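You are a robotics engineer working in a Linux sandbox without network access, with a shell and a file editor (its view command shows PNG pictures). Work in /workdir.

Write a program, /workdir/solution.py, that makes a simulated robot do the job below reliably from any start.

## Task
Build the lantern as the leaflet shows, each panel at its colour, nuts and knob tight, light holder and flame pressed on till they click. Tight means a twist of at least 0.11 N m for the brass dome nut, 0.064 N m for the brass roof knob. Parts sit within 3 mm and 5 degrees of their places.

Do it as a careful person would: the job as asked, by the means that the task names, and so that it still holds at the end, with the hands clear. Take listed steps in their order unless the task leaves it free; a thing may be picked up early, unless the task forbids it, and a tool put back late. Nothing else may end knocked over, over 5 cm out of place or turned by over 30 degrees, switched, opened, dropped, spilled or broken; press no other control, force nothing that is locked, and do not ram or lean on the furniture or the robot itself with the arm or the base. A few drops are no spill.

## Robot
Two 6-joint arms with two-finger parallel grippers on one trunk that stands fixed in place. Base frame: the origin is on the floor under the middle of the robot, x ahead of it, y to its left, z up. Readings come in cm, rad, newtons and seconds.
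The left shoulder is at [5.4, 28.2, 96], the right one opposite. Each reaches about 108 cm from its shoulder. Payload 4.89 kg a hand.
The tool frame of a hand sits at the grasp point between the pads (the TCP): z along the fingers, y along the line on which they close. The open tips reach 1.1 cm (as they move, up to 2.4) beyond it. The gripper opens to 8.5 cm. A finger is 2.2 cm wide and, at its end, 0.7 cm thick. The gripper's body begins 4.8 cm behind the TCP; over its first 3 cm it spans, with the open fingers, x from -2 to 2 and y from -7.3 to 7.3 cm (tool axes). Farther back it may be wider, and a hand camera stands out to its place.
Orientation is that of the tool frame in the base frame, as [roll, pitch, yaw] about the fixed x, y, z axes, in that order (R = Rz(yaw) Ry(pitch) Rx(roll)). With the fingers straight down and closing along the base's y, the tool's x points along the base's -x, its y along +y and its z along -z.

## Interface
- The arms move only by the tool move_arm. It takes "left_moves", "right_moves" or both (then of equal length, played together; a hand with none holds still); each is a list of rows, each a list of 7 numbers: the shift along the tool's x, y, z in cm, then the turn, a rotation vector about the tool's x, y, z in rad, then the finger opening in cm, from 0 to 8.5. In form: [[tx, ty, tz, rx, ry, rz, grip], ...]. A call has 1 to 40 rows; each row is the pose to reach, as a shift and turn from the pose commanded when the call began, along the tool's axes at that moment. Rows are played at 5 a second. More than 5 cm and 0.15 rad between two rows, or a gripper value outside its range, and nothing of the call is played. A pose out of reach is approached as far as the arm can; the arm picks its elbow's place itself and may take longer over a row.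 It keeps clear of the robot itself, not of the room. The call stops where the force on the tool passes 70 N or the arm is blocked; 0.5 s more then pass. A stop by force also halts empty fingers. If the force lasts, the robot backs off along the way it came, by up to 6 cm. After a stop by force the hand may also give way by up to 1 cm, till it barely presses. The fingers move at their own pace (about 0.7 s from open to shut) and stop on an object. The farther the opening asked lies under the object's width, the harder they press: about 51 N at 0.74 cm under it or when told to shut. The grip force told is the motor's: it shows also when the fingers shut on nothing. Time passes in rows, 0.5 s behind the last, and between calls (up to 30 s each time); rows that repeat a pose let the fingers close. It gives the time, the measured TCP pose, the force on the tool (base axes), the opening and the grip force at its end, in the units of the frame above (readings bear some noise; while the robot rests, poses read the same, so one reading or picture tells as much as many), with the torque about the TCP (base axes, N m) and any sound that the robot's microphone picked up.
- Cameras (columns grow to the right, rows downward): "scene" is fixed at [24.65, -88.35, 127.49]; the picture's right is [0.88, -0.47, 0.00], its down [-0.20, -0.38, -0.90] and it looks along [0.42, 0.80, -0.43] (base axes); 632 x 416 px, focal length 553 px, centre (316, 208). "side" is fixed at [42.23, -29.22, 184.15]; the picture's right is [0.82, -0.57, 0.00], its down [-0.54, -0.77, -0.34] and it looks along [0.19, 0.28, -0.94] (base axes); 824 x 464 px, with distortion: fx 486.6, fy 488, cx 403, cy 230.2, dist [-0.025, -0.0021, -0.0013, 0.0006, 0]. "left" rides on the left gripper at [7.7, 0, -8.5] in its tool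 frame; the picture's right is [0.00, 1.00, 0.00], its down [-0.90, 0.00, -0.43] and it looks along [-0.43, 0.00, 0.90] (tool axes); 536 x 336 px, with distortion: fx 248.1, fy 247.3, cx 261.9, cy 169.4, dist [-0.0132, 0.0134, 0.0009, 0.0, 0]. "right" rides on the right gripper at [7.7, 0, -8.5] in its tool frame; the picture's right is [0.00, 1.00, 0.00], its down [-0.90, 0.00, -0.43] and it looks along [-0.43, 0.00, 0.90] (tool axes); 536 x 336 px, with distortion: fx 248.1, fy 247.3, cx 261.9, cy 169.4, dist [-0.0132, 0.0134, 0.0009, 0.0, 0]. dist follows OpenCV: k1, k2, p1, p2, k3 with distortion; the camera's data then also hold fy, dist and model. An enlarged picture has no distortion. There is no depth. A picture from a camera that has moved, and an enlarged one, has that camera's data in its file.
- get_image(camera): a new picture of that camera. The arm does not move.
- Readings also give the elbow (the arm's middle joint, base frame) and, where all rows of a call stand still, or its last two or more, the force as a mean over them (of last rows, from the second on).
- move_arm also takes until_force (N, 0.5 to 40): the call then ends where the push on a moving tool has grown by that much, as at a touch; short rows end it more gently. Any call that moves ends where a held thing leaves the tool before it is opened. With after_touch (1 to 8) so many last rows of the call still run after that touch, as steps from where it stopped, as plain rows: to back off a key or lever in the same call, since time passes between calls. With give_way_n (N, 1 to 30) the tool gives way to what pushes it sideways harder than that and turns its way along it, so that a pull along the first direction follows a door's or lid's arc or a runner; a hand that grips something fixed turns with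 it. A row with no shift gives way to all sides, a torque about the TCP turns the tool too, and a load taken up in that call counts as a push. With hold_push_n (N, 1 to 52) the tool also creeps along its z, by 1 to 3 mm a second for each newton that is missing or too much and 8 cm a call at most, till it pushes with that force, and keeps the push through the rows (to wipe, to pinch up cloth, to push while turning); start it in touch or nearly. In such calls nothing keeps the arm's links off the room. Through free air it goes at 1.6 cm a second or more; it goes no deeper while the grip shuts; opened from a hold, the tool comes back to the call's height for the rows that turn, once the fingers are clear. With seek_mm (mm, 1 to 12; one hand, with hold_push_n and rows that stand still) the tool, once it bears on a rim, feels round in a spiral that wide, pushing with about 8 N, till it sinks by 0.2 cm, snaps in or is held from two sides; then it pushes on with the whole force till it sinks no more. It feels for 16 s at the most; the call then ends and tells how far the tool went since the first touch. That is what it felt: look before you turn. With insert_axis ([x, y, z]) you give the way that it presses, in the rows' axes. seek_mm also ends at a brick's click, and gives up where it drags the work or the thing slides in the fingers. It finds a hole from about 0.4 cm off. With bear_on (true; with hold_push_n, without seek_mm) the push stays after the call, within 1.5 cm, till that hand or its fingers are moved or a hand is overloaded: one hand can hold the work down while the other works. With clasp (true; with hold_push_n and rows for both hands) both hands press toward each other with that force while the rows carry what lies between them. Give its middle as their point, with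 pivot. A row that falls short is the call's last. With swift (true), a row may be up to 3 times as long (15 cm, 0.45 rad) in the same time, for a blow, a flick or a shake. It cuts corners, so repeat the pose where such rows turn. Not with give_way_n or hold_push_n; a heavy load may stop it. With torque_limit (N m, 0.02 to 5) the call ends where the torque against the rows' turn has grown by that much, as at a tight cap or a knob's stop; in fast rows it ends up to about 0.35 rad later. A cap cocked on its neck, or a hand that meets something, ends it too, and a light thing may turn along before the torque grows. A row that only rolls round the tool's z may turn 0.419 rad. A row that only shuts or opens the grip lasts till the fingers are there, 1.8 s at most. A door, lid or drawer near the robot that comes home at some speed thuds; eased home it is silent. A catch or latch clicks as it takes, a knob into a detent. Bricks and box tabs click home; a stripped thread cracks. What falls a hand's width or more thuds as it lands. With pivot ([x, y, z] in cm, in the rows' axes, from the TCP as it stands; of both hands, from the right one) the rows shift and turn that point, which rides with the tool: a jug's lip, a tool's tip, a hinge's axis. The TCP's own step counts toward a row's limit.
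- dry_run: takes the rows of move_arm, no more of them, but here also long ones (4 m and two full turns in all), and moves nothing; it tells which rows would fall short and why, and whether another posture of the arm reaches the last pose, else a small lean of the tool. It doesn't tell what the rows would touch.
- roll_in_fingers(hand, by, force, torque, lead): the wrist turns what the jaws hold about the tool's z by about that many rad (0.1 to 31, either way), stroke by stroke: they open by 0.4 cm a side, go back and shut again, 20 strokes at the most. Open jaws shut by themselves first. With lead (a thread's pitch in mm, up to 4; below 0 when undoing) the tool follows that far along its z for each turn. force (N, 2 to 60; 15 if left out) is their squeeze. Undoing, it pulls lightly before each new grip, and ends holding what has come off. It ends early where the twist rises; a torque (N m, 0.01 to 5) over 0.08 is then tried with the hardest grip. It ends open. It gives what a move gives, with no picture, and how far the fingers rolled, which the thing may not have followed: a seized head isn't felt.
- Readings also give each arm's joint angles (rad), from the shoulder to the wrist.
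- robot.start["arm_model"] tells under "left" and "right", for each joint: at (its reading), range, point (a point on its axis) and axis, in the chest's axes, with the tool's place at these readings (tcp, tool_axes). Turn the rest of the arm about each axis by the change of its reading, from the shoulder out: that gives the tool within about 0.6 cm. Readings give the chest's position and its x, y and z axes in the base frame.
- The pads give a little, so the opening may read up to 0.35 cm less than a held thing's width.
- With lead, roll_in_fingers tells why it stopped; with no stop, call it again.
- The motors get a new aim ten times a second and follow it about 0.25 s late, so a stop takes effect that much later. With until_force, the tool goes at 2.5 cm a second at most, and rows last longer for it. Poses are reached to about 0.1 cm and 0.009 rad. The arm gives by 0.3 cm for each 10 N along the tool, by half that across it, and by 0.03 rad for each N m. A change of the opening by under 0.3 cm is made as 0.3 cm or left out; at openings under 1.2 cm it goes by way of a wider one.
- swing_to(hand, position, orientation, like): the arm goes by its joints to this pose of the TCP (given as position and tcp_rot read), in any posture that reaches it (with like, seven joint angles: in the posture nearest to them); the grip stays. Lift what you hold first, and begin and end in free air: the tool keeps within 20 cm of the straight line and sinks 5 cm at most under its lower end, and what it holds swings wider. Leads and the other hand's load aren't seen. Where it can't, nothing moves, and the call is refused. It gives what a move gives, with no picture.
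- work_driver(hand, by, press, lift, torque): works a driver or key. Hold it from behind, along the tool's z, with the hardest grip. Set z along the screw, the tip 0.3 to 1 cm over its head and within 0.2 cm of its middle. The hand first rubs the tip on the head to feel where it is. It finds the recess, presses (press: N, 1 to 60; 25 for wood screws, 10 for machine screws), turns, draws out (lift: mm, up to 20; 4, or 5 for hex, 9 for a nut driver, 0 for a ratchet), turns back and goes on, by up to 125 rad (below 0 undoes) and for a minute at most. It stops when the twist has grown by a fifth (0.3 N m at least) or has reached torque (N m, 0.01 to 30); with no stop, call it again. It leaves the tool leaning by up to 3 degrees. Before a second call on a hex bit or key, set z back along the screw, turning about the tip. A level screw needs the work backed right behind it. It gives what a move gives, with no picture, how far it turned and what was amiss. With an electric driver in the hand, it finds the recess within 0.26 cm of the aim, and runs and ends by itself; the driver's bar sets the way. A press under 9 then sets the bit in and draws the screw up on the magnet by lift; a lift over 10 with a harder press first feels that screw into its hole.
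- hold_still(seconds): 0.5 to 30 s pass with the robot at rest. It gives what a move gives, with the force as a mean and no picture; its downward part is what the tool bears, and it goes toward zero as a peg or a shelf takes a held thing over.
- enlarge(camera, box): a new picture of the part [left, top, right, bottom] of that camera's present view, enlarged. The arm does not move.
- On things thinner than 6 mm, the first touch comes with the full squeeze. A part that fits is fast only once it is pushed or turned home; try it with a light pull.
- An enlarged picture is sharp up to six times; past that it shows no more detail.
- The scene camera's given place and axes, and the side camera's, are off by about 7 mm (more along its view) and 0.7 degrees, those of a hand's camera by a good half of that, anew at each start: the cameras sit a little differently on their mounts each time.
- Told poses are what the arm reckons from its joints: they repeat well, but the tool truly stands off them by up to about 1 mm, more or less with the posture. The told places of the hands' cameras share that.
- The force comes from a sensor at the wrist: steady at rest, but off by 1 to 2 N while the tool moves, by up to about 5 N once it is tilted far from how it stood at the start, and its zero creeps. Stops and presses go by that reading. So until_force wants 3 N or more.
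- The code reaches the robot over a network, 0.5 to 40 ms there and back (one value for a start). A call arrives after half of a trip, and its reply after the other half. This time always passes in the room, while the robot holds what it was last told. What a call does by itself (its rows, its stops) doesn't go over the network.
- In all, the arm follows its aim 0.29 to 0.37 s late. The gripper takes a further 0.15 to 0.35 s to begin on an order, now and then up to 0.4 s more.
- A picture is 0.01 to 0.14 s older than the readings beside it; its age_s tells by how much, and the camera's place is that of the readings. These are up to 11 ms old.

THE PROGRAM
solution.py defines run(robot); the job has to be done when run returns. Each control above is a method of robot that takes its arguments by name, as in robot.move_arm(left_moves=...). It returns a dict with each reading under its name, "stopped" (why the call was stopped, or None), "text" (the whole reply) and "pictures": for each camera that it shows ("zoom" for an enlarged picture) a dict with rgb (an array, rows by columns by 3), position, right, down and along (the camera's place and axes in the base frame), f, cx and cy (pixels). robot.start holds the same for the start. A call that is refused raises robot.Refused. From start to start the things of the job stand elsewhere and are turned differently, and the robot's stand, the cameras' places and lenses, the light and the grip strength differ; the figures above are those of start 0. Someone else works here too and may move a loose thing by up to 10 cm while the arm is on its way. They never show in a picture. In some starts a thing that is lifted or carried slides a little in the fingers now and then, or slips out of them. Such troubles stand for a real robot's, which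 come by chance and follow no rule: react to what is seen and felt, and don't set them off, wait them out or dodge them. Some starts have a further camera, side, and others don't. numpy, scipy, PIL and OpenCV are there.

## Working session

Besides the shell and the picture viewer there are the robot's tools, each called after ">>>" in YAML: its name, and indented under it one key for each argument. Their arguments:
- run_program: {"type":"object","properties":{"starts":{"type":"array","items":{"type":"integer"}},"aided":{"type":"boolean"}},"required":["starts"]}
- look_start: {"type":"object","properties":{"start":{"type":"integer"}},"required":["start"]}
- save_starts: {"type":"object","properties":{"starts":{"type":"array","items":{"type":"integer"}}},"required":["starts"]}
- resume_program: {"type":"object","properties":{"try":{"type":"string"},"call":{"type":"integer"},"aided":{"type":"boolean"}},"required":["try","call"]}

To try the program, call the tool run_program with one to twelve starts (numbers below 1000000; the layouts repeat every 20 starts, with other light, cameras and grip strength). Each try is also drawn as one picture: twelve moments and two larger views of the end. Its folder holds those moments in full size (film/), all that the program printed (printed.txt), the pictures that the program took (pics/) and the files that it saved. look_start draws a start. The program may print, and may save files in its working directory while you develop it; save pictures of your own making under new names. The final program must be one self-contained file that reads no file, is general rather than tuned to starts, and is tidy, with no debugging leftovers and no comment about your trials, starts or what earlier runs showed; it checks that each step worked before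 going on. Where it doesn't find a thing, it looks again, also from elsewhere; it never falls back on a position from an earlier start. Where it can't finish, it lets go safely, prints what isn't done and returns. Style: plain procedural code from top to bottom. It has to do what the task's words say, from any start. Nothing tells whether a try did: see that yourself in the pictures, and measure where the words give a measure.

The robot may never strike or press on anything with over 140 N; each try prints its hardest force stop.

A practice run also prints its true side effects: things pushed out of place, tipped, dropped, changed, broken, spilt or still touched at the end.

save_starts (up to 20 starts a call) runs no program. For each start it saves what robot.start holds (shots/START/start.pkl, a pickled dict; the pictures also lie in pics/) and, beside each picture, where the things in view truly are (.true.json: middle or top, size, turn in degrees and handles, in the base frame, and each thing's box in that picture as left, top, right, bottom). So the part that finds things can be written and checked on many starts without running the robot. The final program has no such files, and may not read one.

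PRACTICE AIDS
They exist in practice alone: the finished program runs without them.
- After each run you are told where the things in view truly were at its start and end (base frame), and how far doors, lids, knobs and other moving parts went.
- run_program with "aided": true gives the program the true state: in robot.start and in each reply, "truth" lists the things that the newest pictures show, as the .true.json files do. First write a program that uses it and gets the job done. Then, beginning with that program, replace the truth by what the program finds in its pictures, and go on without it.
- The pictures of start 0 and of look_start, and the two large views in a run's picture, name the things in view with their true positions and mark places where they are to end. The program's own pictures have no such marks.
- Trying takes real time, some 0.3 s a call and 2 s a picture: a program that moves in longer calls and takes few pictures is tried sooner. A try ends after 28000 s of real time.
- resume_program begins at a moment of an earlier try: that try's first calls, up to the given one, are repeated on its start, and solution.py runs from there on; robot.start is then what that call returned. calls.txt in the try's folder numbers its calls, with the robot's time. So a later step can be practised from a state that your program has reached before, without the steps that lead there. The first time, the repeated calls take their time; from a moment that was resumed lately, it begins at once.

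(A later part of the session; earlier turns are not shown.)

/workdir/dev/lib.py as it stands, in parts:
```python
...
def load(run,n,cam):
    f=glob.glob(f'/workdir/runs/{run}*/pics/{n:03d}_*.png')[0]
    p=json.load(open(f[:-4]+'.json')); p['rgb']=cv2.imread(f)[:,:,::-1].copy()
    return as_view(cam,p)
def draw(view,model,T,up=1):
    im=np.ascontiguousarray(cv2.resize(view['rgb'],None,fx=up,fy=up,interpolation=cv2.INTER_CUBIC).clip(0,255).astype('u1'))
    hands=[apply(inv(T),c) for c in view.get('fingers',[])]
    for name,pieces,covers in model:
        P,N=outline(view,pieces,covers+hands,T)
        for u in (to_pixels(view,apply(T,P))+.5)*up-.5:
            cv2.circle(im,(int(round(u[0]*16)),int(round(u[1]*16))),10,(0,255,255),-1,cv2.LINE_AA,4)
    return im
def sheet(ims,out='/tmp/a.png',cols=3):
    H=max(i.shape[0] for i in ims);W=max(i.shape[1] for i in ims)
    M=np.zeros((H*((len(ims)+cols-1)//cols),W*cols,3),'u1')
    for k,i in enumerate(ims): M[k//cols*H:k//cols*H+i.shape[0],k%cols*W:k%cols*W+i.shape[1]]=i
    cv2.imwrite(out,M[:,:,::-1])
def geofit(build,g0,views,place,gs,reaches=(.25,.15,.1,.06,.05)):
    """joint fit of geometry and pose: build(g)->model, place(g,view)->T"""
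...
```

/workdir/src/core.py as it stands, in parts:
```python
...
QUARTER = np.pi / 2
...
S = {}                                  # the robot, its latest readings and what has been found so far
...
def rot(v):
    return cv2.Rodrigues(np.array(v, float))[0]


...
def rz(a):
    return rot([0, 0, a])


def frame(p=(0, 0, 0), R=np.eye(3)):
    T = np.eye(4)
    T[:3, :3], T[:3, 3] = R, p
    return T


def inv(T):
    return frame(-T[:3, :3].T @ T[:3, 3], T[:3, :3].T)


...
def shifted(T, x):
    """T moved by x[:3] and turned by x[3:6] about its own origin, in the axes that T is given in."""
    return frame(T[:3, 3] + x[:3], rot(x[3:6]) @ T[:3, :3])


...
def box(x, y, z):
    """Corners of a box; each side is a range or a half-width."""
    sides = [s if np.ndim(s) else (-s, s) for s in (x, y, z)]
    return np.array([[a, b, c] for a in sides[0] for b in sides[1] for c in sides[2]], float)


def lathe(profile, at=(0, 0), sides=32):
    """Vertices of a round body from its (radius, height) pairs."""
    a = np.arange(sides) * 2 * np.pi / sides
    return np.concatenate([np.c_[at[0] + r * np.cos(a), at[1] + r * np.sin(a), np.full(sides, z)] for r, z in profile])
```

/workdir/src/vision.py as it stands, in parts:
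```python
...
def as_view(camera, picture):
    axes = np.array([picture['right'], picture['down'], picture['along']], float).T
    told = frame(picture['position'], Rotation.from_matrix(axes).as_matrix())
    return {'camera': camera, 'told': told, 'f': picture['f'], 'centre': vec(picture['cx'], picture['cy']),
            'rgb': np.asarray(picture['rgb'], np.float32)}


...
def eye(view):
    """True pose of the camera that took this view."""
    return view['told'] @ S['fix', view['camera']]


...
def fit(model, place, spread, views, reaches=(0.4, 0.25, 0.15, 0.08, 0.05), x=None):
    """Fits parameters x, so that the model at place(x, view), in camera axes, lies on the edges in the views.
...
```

```bash
cd /workdir
cat >> dev/lib.py <<'E'
def views(run,s):
    V=pickle.load(open(glob.glob(f'/workdir/runs/{run}_start{s}/views.pkl')[0],'rb'))
    for k,l in V.items():
        if k!='truth':
            for v in l: v['rgb']=v['rgb'].astype('f4')
    return V
def true(V,n,k=None):
    l=[frame([*t['centre'][:2],t['foot_top_z'][0]],rz(np.radians(t['yaw']+90))) for t in V['truth'] if n in t['name']]
    return l if k is None else l[k]
E
cat > dev/g1.py <<'E'
exec(open('/workdir/dev/lib.py').read())
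def base(g):
    a,rimz,ti,to,tl,rr,rt,sr,sz,tz=g
    C=[(sx*a,sy*a) for sx in(-1,1) for sy in (-1,1)]
    rods=[lathe([(.3,1.2),(.3,15.7)],c,8) for c in C]
    tabs=[np.r_[box((ti,to),tl,(rimz,rimz)),box((to,to),tl,(tz,tz))]@rz(k*np.pi/2).T for k in range(4)]
    return [('light',[t],rods) for t in tabs]+[('warm',[box(7,7,(0,rimz))],rods),('gold',[lathe([(sr,sz-.2),(sr,sz-.08),(sr-.08,sz)],sides=16)],[])]+[('any',[lathe([(rr,13),(rr,15.62),(rt,15.7)],c,16)],[lathe([(.45,12.5),(.45,13.5)],c,8)]) for c in C]
gb=[5,2.15,6.22,7.02,2,.25,.17,.4,2.1,1.6]
out={}
for s in (0,1,6,11,13,17):
    V=views('006',s); B0=true(V,'base',0); vb=V['calib']+V['rod']
    def place(x,v):
        return inv(v['told']@shifted(np.eye(4),x[:6]))@shifted(B0,[x[6],x[7],x[9],0,0,x[8]])
    sp=[.4]*3+[.01]*3+[.3,.3,.02,.5]
    x,sh=fit(base(gb),place,sp,vb[:6],(1.2,1,.8,.6,.4,.25,.15,.1)); print(s,x,sh)
    x,sh=fit(base(gb),place,sp,vb,(.25,.15,.1,.06),x); print(s,x,sh); out[s]=x
    if s in(0,1):
        g=geofit(lambda g:base(g[10:]),list(x)+gb,vb,place,np.array(sp+[.2]*10),(.15,.1,.06)); print(g)
pickle.dump(out,open('/tmp/cal.pkl','wb'))
sheet([draw(v,base(gb),place(x,v)) for v in vb[2:8]])
E
time python3 dev/g1.py
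```

```text
0 [ 0.028 -0.18  -0.663 -0.002 -0.001  0.01   0.082 -0.095 -0.009  0.182] 0.7592318654060364
0 [-0.028 -0.277 -0.553 -0.003  0.001  0.007  0.086 -0.062 -0.003  0.091] 0.7049354314804077Traceback (most recent call last):
  File "/workdir/dev/g1.py", line 18, in <module>
    g=geofit(lambda g:base(g[10:]),list(x)+gb,vb,place,np.array(sp+[.2]*10),(.15,.1,.06)); print(g)
  File "<string>", line 46, in geofit
NameError: name 'least_squares' is not defined

real	0m1.085s
user	0m1.087s
sys	0m0.115s
```

View /tmp/a.png

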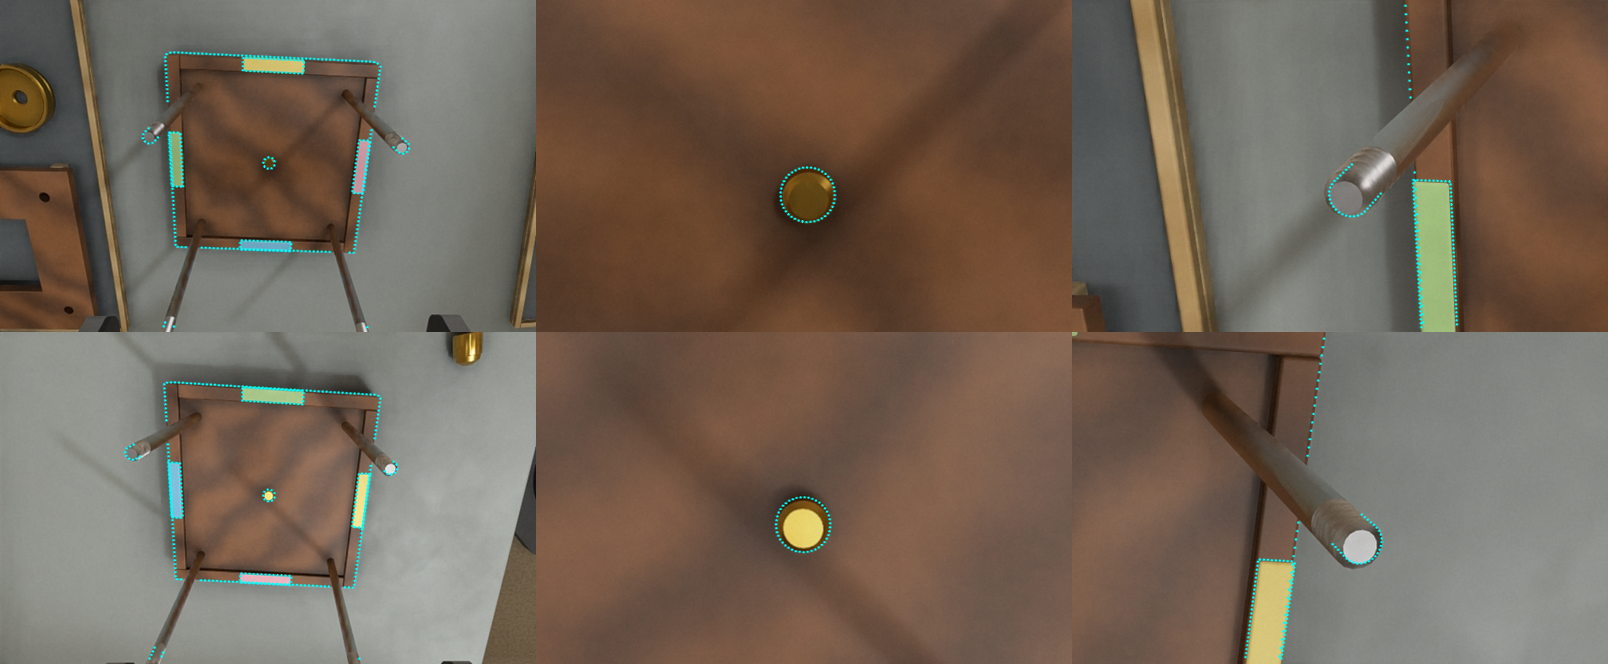

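```bash
cd /workdir; sed -i '1a from scipy.optimize import least_squares' dev/lib.py; rm /tmp/a.png; time python3 dev/g1.py
```

```text
0 [ 0.028 -0.18  -0.663 -0.002 -0.001  0.01   0.082 -0.095 -0.009  0.182] 0.7592318654060364
0 [-0.028 -0.277 -0.553 -0.003  0.001  0.007  0.086 -0.062 -0.003  0.091] 0.7049354314804077
inl 0.64 med 0.167 mm
[-0.068 -0.204 -0.607 -0.001  0.003  0.009  0.092 -0.074 -0.006  0.307  5.016  1.932  6.233  7.04   2.     0.269  0.16   0.421  1.885  1.07 ]
1 [ 0.442  0.02   0.364  0.003  0.    -0.002 -0.005  0.007  0.002  0.186] 0.7717926502227783
1 [ 0.479 -0.061  0.399  0.001 -0.001 -0.002 -0.003  0.013  0.001  0.15 ] 0.747212290763855
inl 0.68 med 0.13 mm
[ 0.453  0.065  0.395  0.005  0.    -0.003  0.005  0.011  0.002  0.394  4.993  1.888  6.228  7.042  2.011  0.243  0.17   0.427  1.868  1.105]
6 [ 0.115  0.387 -0.053  0.003  0.002 -0.001 -0.011 -0.024 -0.     0.179] 0.7957668304443359
6 [ 0.112  0.371 -0.015  0.003  0.002 -0.001 -0.014 -0.022 -0.001  0.166] 0.7296848893165588
11 [ 0.211 -0.403 -0.421  0.007 -0.006  0.002 -0.013 -0.034 -0.004  0.213] 0.7674933671951294
11 [ 0.23  -0.495 -0.409  0.004 -0.006  0.001 -0.025 -0.012 -0.003  0.201] 0.7473894953727722
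13 [ 0.327 -0.096 -0.411  0.001 -0.006 -0.002 -0.    -0.054 -0.002  0.128] 0.7407698631286621
13 [ 0.34  -0.103 -0.415  0.001 -0.007 -0.001 -0.021 -0.052 -0.002  0.194] 0.7053048610687256
17 [ 0.049 -0.073 -0.157  0.001  0.001 -0.005 -0.073 -0.011  0.006  0.093] 0.758695125579834
17 [ 0.106 -0.14  -0.232 -0.002 -0.002 -0.001 -0.08  -0.017  0.001  0.152] 0.7221590876579285
real	0m11.395s
user	0m17.921s
sys	0m0.200s
```

```bash
cd /workdir; sed -i "s/'centre': vec(picture\['cx'\], picture\['cy'\]),/'centre': vec(picture['cx'], picture['cy']) - 0.5,/" src/vision.py; cat > dev/g2.py <<'E'
exec(open('/workdir/dev/lib.py').read())
cal=pickle.load(open('/tmp/cal.pkl','rb'))
def base(g):
    a,rimz,ti,to,tl,rr,rt,sr,sz,tz,top,w,ft=g
    C=[(sx*a,sy*a) for sx in(-1,1) for sy in (-1,1)]
    rods=[lathe([(.3,1.2),(.3,15.7)],c,8) for c in C]
    tabs=[np.r_[box((ti,to),tl,(rimz,rimz)),box((to,to),tl,(tz,tz))]@rz(k*np.pi/2).T for k in range(4)]
    return [('light',[t],rods) for t in tabs]+[('warm',[box(w,w,(ft,rimz))],rods),('gold',[lathe([(sr,sz-.2),(sr,sz-.08),(sr-.08,sz)],sides=16)],[])]+[('any',[lathe([(rt,top)],c,16)],[]) for c in C]
gb=[5,2.25,6.22,7.02,2,.25,.17,.4,2.2,1.5,15.7,7.03,0]
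for s in (0,1,6,11,13,17):
    V=views('006',s); B0=true(V,'base',0); vb=V['calib']+V['rod']
    for v in vb: v['centre']=v['centre']-.5
    def place(x,v):
        return inv(v['told']@shifted(np.eye(4),x[:6]))@shifted(B0,[x[6],x[7],0,0,0,x[8]])
    sp=[.4]*3+[.01]*3+[.3,.3,.02]
    x,sh=fit(base(gb),place,sp,vb,(.3,.25,.15,.1,.06),cal[s][:9])
    g=geofit(lambda g:base(g[9:]),list(x)+gb,vb,place,np.array(sp+[.2]*13),(.15,.1,.06)); print(s,g[:9],'\n    ',g[9:]); cal[s]=g[:9]
pickle.dump(cal,open('/tmp/cal2.pkl','wb'))
sheet([draw(v,base(g[9:]),place(g,v)) for v in vb[2:8]])
E
time python3 dev/g2.py
```

```text
inl 0.69 med 0.134 mm
0 [-0.092 -0.386 -0.523 -0.006  0.003  0.006  0.073 -0.067 -0.004] 
     [ 4.998  2.246  6.207  7.022  1.988  0.25   0.209  0.425  2.167  1.459 15.686  6.976  0.389]
inl 0.75 med 0.109 mm
1 [ 0.373 -0.126  0.456  0.     0.002 -0.004 -0.012  0.015  0.004] 
     [ 4.992  2.281  6.214  7.025  1.999  0.25   0.204  0.427  2.22   1.553 15.767  6.984  0.478]
inl 0.77 med 0.115 mm
6 [ 0.043  0.288 -0.03   0.001  0.003 -0.002 -0.008 -0.018  0.001] 
     [ 5.006  2.297  6.234  7.031  1.984  0.25   0.206  0.411  2.252  1.503 15.775  6.998  0.426]
inl 0.74 med 0.127 mm
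11 [ 0.128 -0.57  -0.384  0.004 -0.004 -0.001 -0.008 -0.009 -0.001] 
     [ 5.011  2.264  6.237  7.043  2.009  0.25   0.209  0.428  2.194  1.483 15.782  7.005  0.424]
inl 0.66 med 0.154 mm
13 [ 0.279 -0.224 -0.327 -0.001 -0.005 -0.003 -0.013 -0.048 -0.002] 
     [ 5.007  2.27   6.205  7.039  2.     0.25   0.21   0.417  2.211  1.502 15.727  6.978  0.463]
inl 0.67 med 0.149 mm
17 [ 0.007 -0.231 -0.026 -0.002  0.001 -0.005 -0.092 -0.007  0.008] 
     [ 4.98   2.208  6.209  7.02   1.999  0.25   0.215  0.418  2.124  1.314 15.669  6.968  0.268]
real	0m19.283s
user	0m33.767s
sys	0m0.208s
```

View /tmp/a.png

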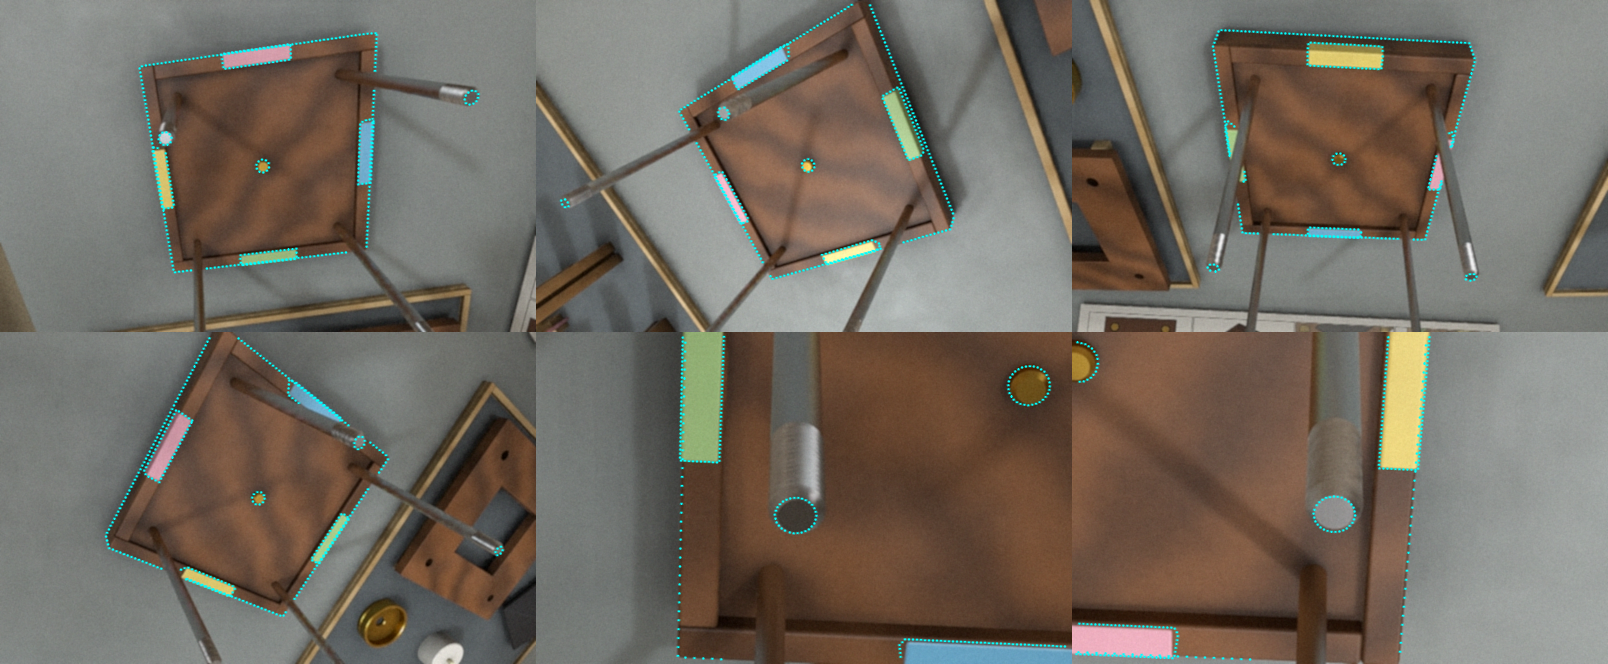

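```bash
cd /workdir; cat > dev/g3.py <<'E'
exec(open('/workdir/dev/lib.py').read())
cal=pickle.load(open('/tmp/cal2.pkl','rb'))
S['fix','right']=shifted(np.eye(4),cal[0][:6])
L=lambda *n:[load('003',k,'right') for k in n]
ims=[]
def do(name,vs,T0,build,g0,free,gs=.15):
    def place(g,v):
        x=np.zeros(6); x[free]=g[:len(free)]
        return inv(eye(v))@shifted(T0,x)
    n=len(free); sp=np.array([.5,.5,.2,.3,.3,.3])[free]
    x,sh=fit(build(g0),place,sp,vs,(.8,.6,.4,.25,.15))
    g=geofit(lambda g:build(g[n:]),list(x)+list(g0),vs,place,np.r_[sp,np.full(len(g0),gs)],(.2,.15,.1,.06,.04)); print(name,g[:n],g[n:])
    ims.append(draw(vs[1],build(g[n:]),place(g,vs[1])))
lie=lambda p,a:frame(p,rz(a)@rot([0,QUARTER,0]))
do('holder',L(7,23,39),frame([69.9,-30.2,74.6]),lambda g:[('gold',[lathe([(g[0],0),(g[0],g[1]-.08),(g[0]-.08,g[1])],sides=24)],[]),('any',[lathe([(g[2],g[1])],sides=24)],[]),('any',[lathe([(g[3],g[4])],sides=16)],[])],[2.25,1.5,2,.5,.6],[0,1])
do('light',L(9,25,41),frame([69.5,-37.5,74.6]),lambda g:[('light',[lathe([(g[0],0),(g[0],g[1]-.08),(g[0]-.08,g[1])],sides=24)],[]),('gold',[lathe([(g[2],g[1]),(g[2],g[3]-.07),(g[2]-.07,g[3])],sides=16)],[])],[1.9,2.5,.25,3.1],[0,1])
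do('nut',L(11,27,43),frame([62.7,-38.3,74.6]),lambda g:[('gold',[lathe([(g[0],0),(g[0],g[1]),(g[2],g[3]),(g[4],1.7),(.05,1.8)],sides=24)],[])],[.88,1.1,.76,1.4,.4],[0,1])
do('flame',L(13,29,45),lie([75.6,-42.9,75.25],np.pi),lambda g:[('gold',[lathe([(g[0],0),(g[0],g[1]),(g[2],g[3]),(g[4],g[5]),(.05,g[6])],sides=24)],[])],[.62,.8,.65,1.25,.4,2,2.6],[0,1,2,4,5])
do('knob',L(15,32,48),lie([72.2,-50.6,75.5],1.7),lambda g:[('gold',[lathe([(g[0],0),(g[0],g[1])],sides=24),lathe([(g[2],g[3]),(g[4],g[5]),(g[4],g[6]),(g[7],g[8]),(g[10],g[9])],sides=24)],[])],[.8,1.1,.7,1.2,1.15,1.6,2.3,.9,2.8,3.05,.3],[0,1,2,3,5])
do('roof',L(18,34,50),frame([81,-48.3,74.6],rz(np.radians(-2))),lambda g:[('dark',[np.r_[box(g[0],g[0],(g[1],g[2])),box(g[3],g[3],(g[4],g[4]))]],[]),('any',[box(g[3],g[3],(g[4],g[5]))],[]),('light',[lathe([(g[6],g[5]),(g[6],g[7]-.06),(g[6]-.06,g[7])],sides=16)],[])],[3.7,.6,.8,1.2,2.9,4.1,.3,4.9],[0,1,5])
do('frame',L(20,36,52),frame([81.4,-33.8,75.6],rz(np.radians(-2))),lambda g:[('dark',[lathe([(g[1],1)],(sx*g[0],sy*g[0]),16)],[]) for sx in(-1,1) for sy in (-1,1)]+[('warm',[box(7,7,(0,1))],[]),('any',[box(g[2],g[2],(1,1))],[])],[5,.33,3],[0,1,5])
V=views('006',0); vs=V['lcalib']
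for v in vs: v['centre']=v['centre']-.5
P0=[p for p in true(V,'post') if abs(p[1,3]-19.3)<.1][0]
def post(g):
    w,r,gw,gd=g
    return [('dark',[lathe([(r,12)],sides=16)],[]),('any',[box(w,w,(12,12))],[box((.5,1.3),.3,(12,12)),box(.3,(-1.3,-.5),(12,12))]),('warm',[box(w,w,(0,12))],[box((.5,1.3),.3,(12,12)),box(.3,(-1.3,-.5),(12,12))]),('dark',[box((gd,1.1),gw,(12,12))],[box((1,1.3),.4,(12,12))]),('dark',[box(gw,(-1.1,-gd),(12,12))],[box(.4,(-1.3,-1),(12,12))])]
def place(x,v): return inv(v['told']@shifted(np.eye(4),x[:6]))@shifted(P0,[x[6],x[7],0,0,0,x[8]])
g0=[1.1,.33,.2,.62]; sp=[.4]*3+[.01]*3+[.3,.3,.02]
x,sh=fit(post(g0),place,sp,vs,(1,.8,.6,.4,.25,.15,.1)); print(x,sh)
g=geofit(lambda g:post(g[9:]),list(x)+g0,vs,place,np.array(sp+[.1]*4),(.15,.1,.06)); print(g); ims.append(draw(vs[1],post(g[9:]),place(g,vs[1])))
S['fix','left']=shifted(np.eye(4),g[:6])
ims.append(V['panel'][0]['rgb'].astype('u1'))
sheet(ims)
E
time python3 dev/g3.py
```

```text
inl 0.76 med 0.148 mm
holder [-0.206  0.681] [2.25  1.384 2.032 0.428 0.316]
inl 0.83 med 0.101 mm
light [-0.012 -0.024] [1.904 2.334 0.247 3.006]
inl 0.84 med 0.087 mm
nut [ 0.025 -0.093] [0.876 1.204 0.75  1.533 0.4  ]
inl 0.73 med 0.109 mm
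flame [-0.021 -0.148  0.397 -0.181  0.276] [0.5   0.782 0.412 1.211 0.262 1.938 2.977]
inl 0.83 med 0.089 mm
knob [ 0.027  0.375 -0.114  0.194  0.115] [0.761 1.057 0.681 1.275 1.083 1.465 2.494 1.119 2.245 2.823 0.565]
inl 0.65 med 0.088 mm
roof [-0.007 -0.041  0.005] [3.691 0.741 0.978 1.176 2.744 3.958 0.284 4.826]
inl 0.61 med 0.186 mm
frame [-0.02  -0.077  0.006] [5.    0.353 3.186]
[ 0.536 -0.429  0.355 -0.001  0.004 -0.004  0.007 -0.127 -0.01 ] 0.8869524002075195
inl 0.9 med 0.066 mm
[ 0.541 -0.355  0.631  0.003  0.004 -0.003  0.005 -0.129 -0.012  1.082  0.32   0.209  0.589]
real	0m3.326s
user	0m4.014s
sys	0m0.108s
```

View /tmp/a.png

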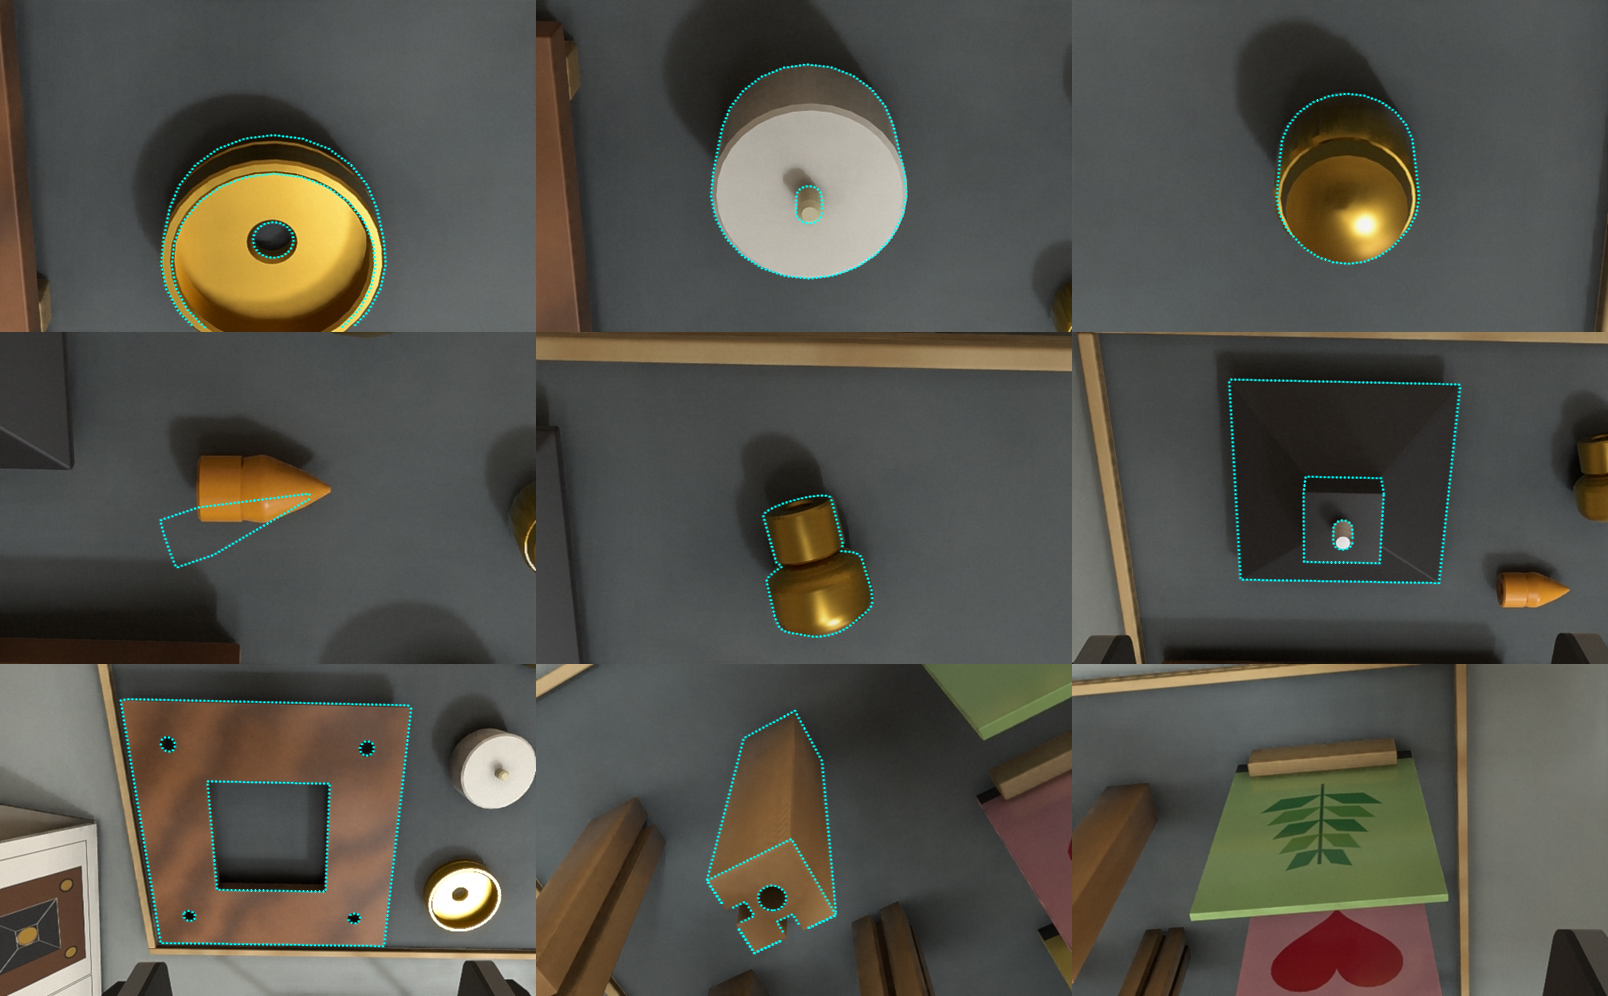

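```bash
cd /workdir && cat src/core.py
```

```text
"""Builds the printed lantern. Lengths are in cm, angles in rad, poses are 4 x 4 matrices in the base frame."""
import cv2
import numpy as np
from scipy.spatial import cKDTree
from scipy.spatial.transform import Rotation

QUARTER = np.pi / 2
UP = np.array([0.0, 0.0, 1.0])
S = {}                                  # the robot, its latest readings and what has been found so far


class Trouble(Exception):
    """A step went wrong; it may be tried again."""


# ---------------------------------------------------------------- geometry

def vec(*a):
    return np.array(a, float)


def norm(v):
    return float(np.linalg.norm(v))


def unit(v):
    return np.asarray(v, float) / norm(v)


def wrap(a, period=2 * np.pi):
    return (a + period / 2) % period - period / 2


def rot(v):
    return cv2.Rodrigues(np.array(v, float))[0]


def rotvec(R):
    return Rotation.from_matrix(R).as_rotvec()


def rz(a):
    return rot([0, 0, a])


def frame(p=(0, 0, 0), R=np.eye(3)):
    T = np.eye(4)
    T[:3, :3], T[:3, 3] = R, p
    return T


def inv(T):
    return frame(-T[:3, :3].T @ T[:3, 3], T[:3, :3].T)


def apply(T, p):
    return np.asarray(p, float) @ T[:3, :3].T + T[:3, 3]


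def bearing(v):
    return float(np.arctan2(v[1], v[0]))


def level(a):
    return vec(np.cos(a), np.sin(a), 0)


def raised(T, dz):
    return frame(T[:3, 3] + dz * UP, T[:3, :3])


def shifted(T, x):
    """T moved by x[:3] and turned by x[3:6] about its own origin, in the axes that T is given in."""
    return frame(T[:3, 3] + x[:3], rot(x[3:6]) @ T[:3, :3])


def down(p, yaw=0.0, lean=0.0):
    """Tool pose with the fingers down and the camera facing along yaw; lean tips the fingers that way."""
    return frame(p, rz(yaw) @ np.diag([-1.0, 1.0, -1.0]) @ rot([0, -lean, 0]))


def box(x, y, z):
    """Corners of a box; each side is a range or a half-width."""
    sides = [s if np.ndim(s) else (-s, s) for s in (x, y, z)]
    return np.array([[a, b, c] for a in sides[0] for b in sides[1] for c in sides[2]], float)


def lathe(profile, at=(0, 0), sides=32):
    """Vertices of a round body from its (radius, height) pairs."""
    a = np.arange(sides) * 2 * np.pi / sides
    return np.concatenate([np.c_[at[0] + r * np.cos(a), at[1] + r * np.sin(a), np.full(sides, z)] for r, z in profile])
```

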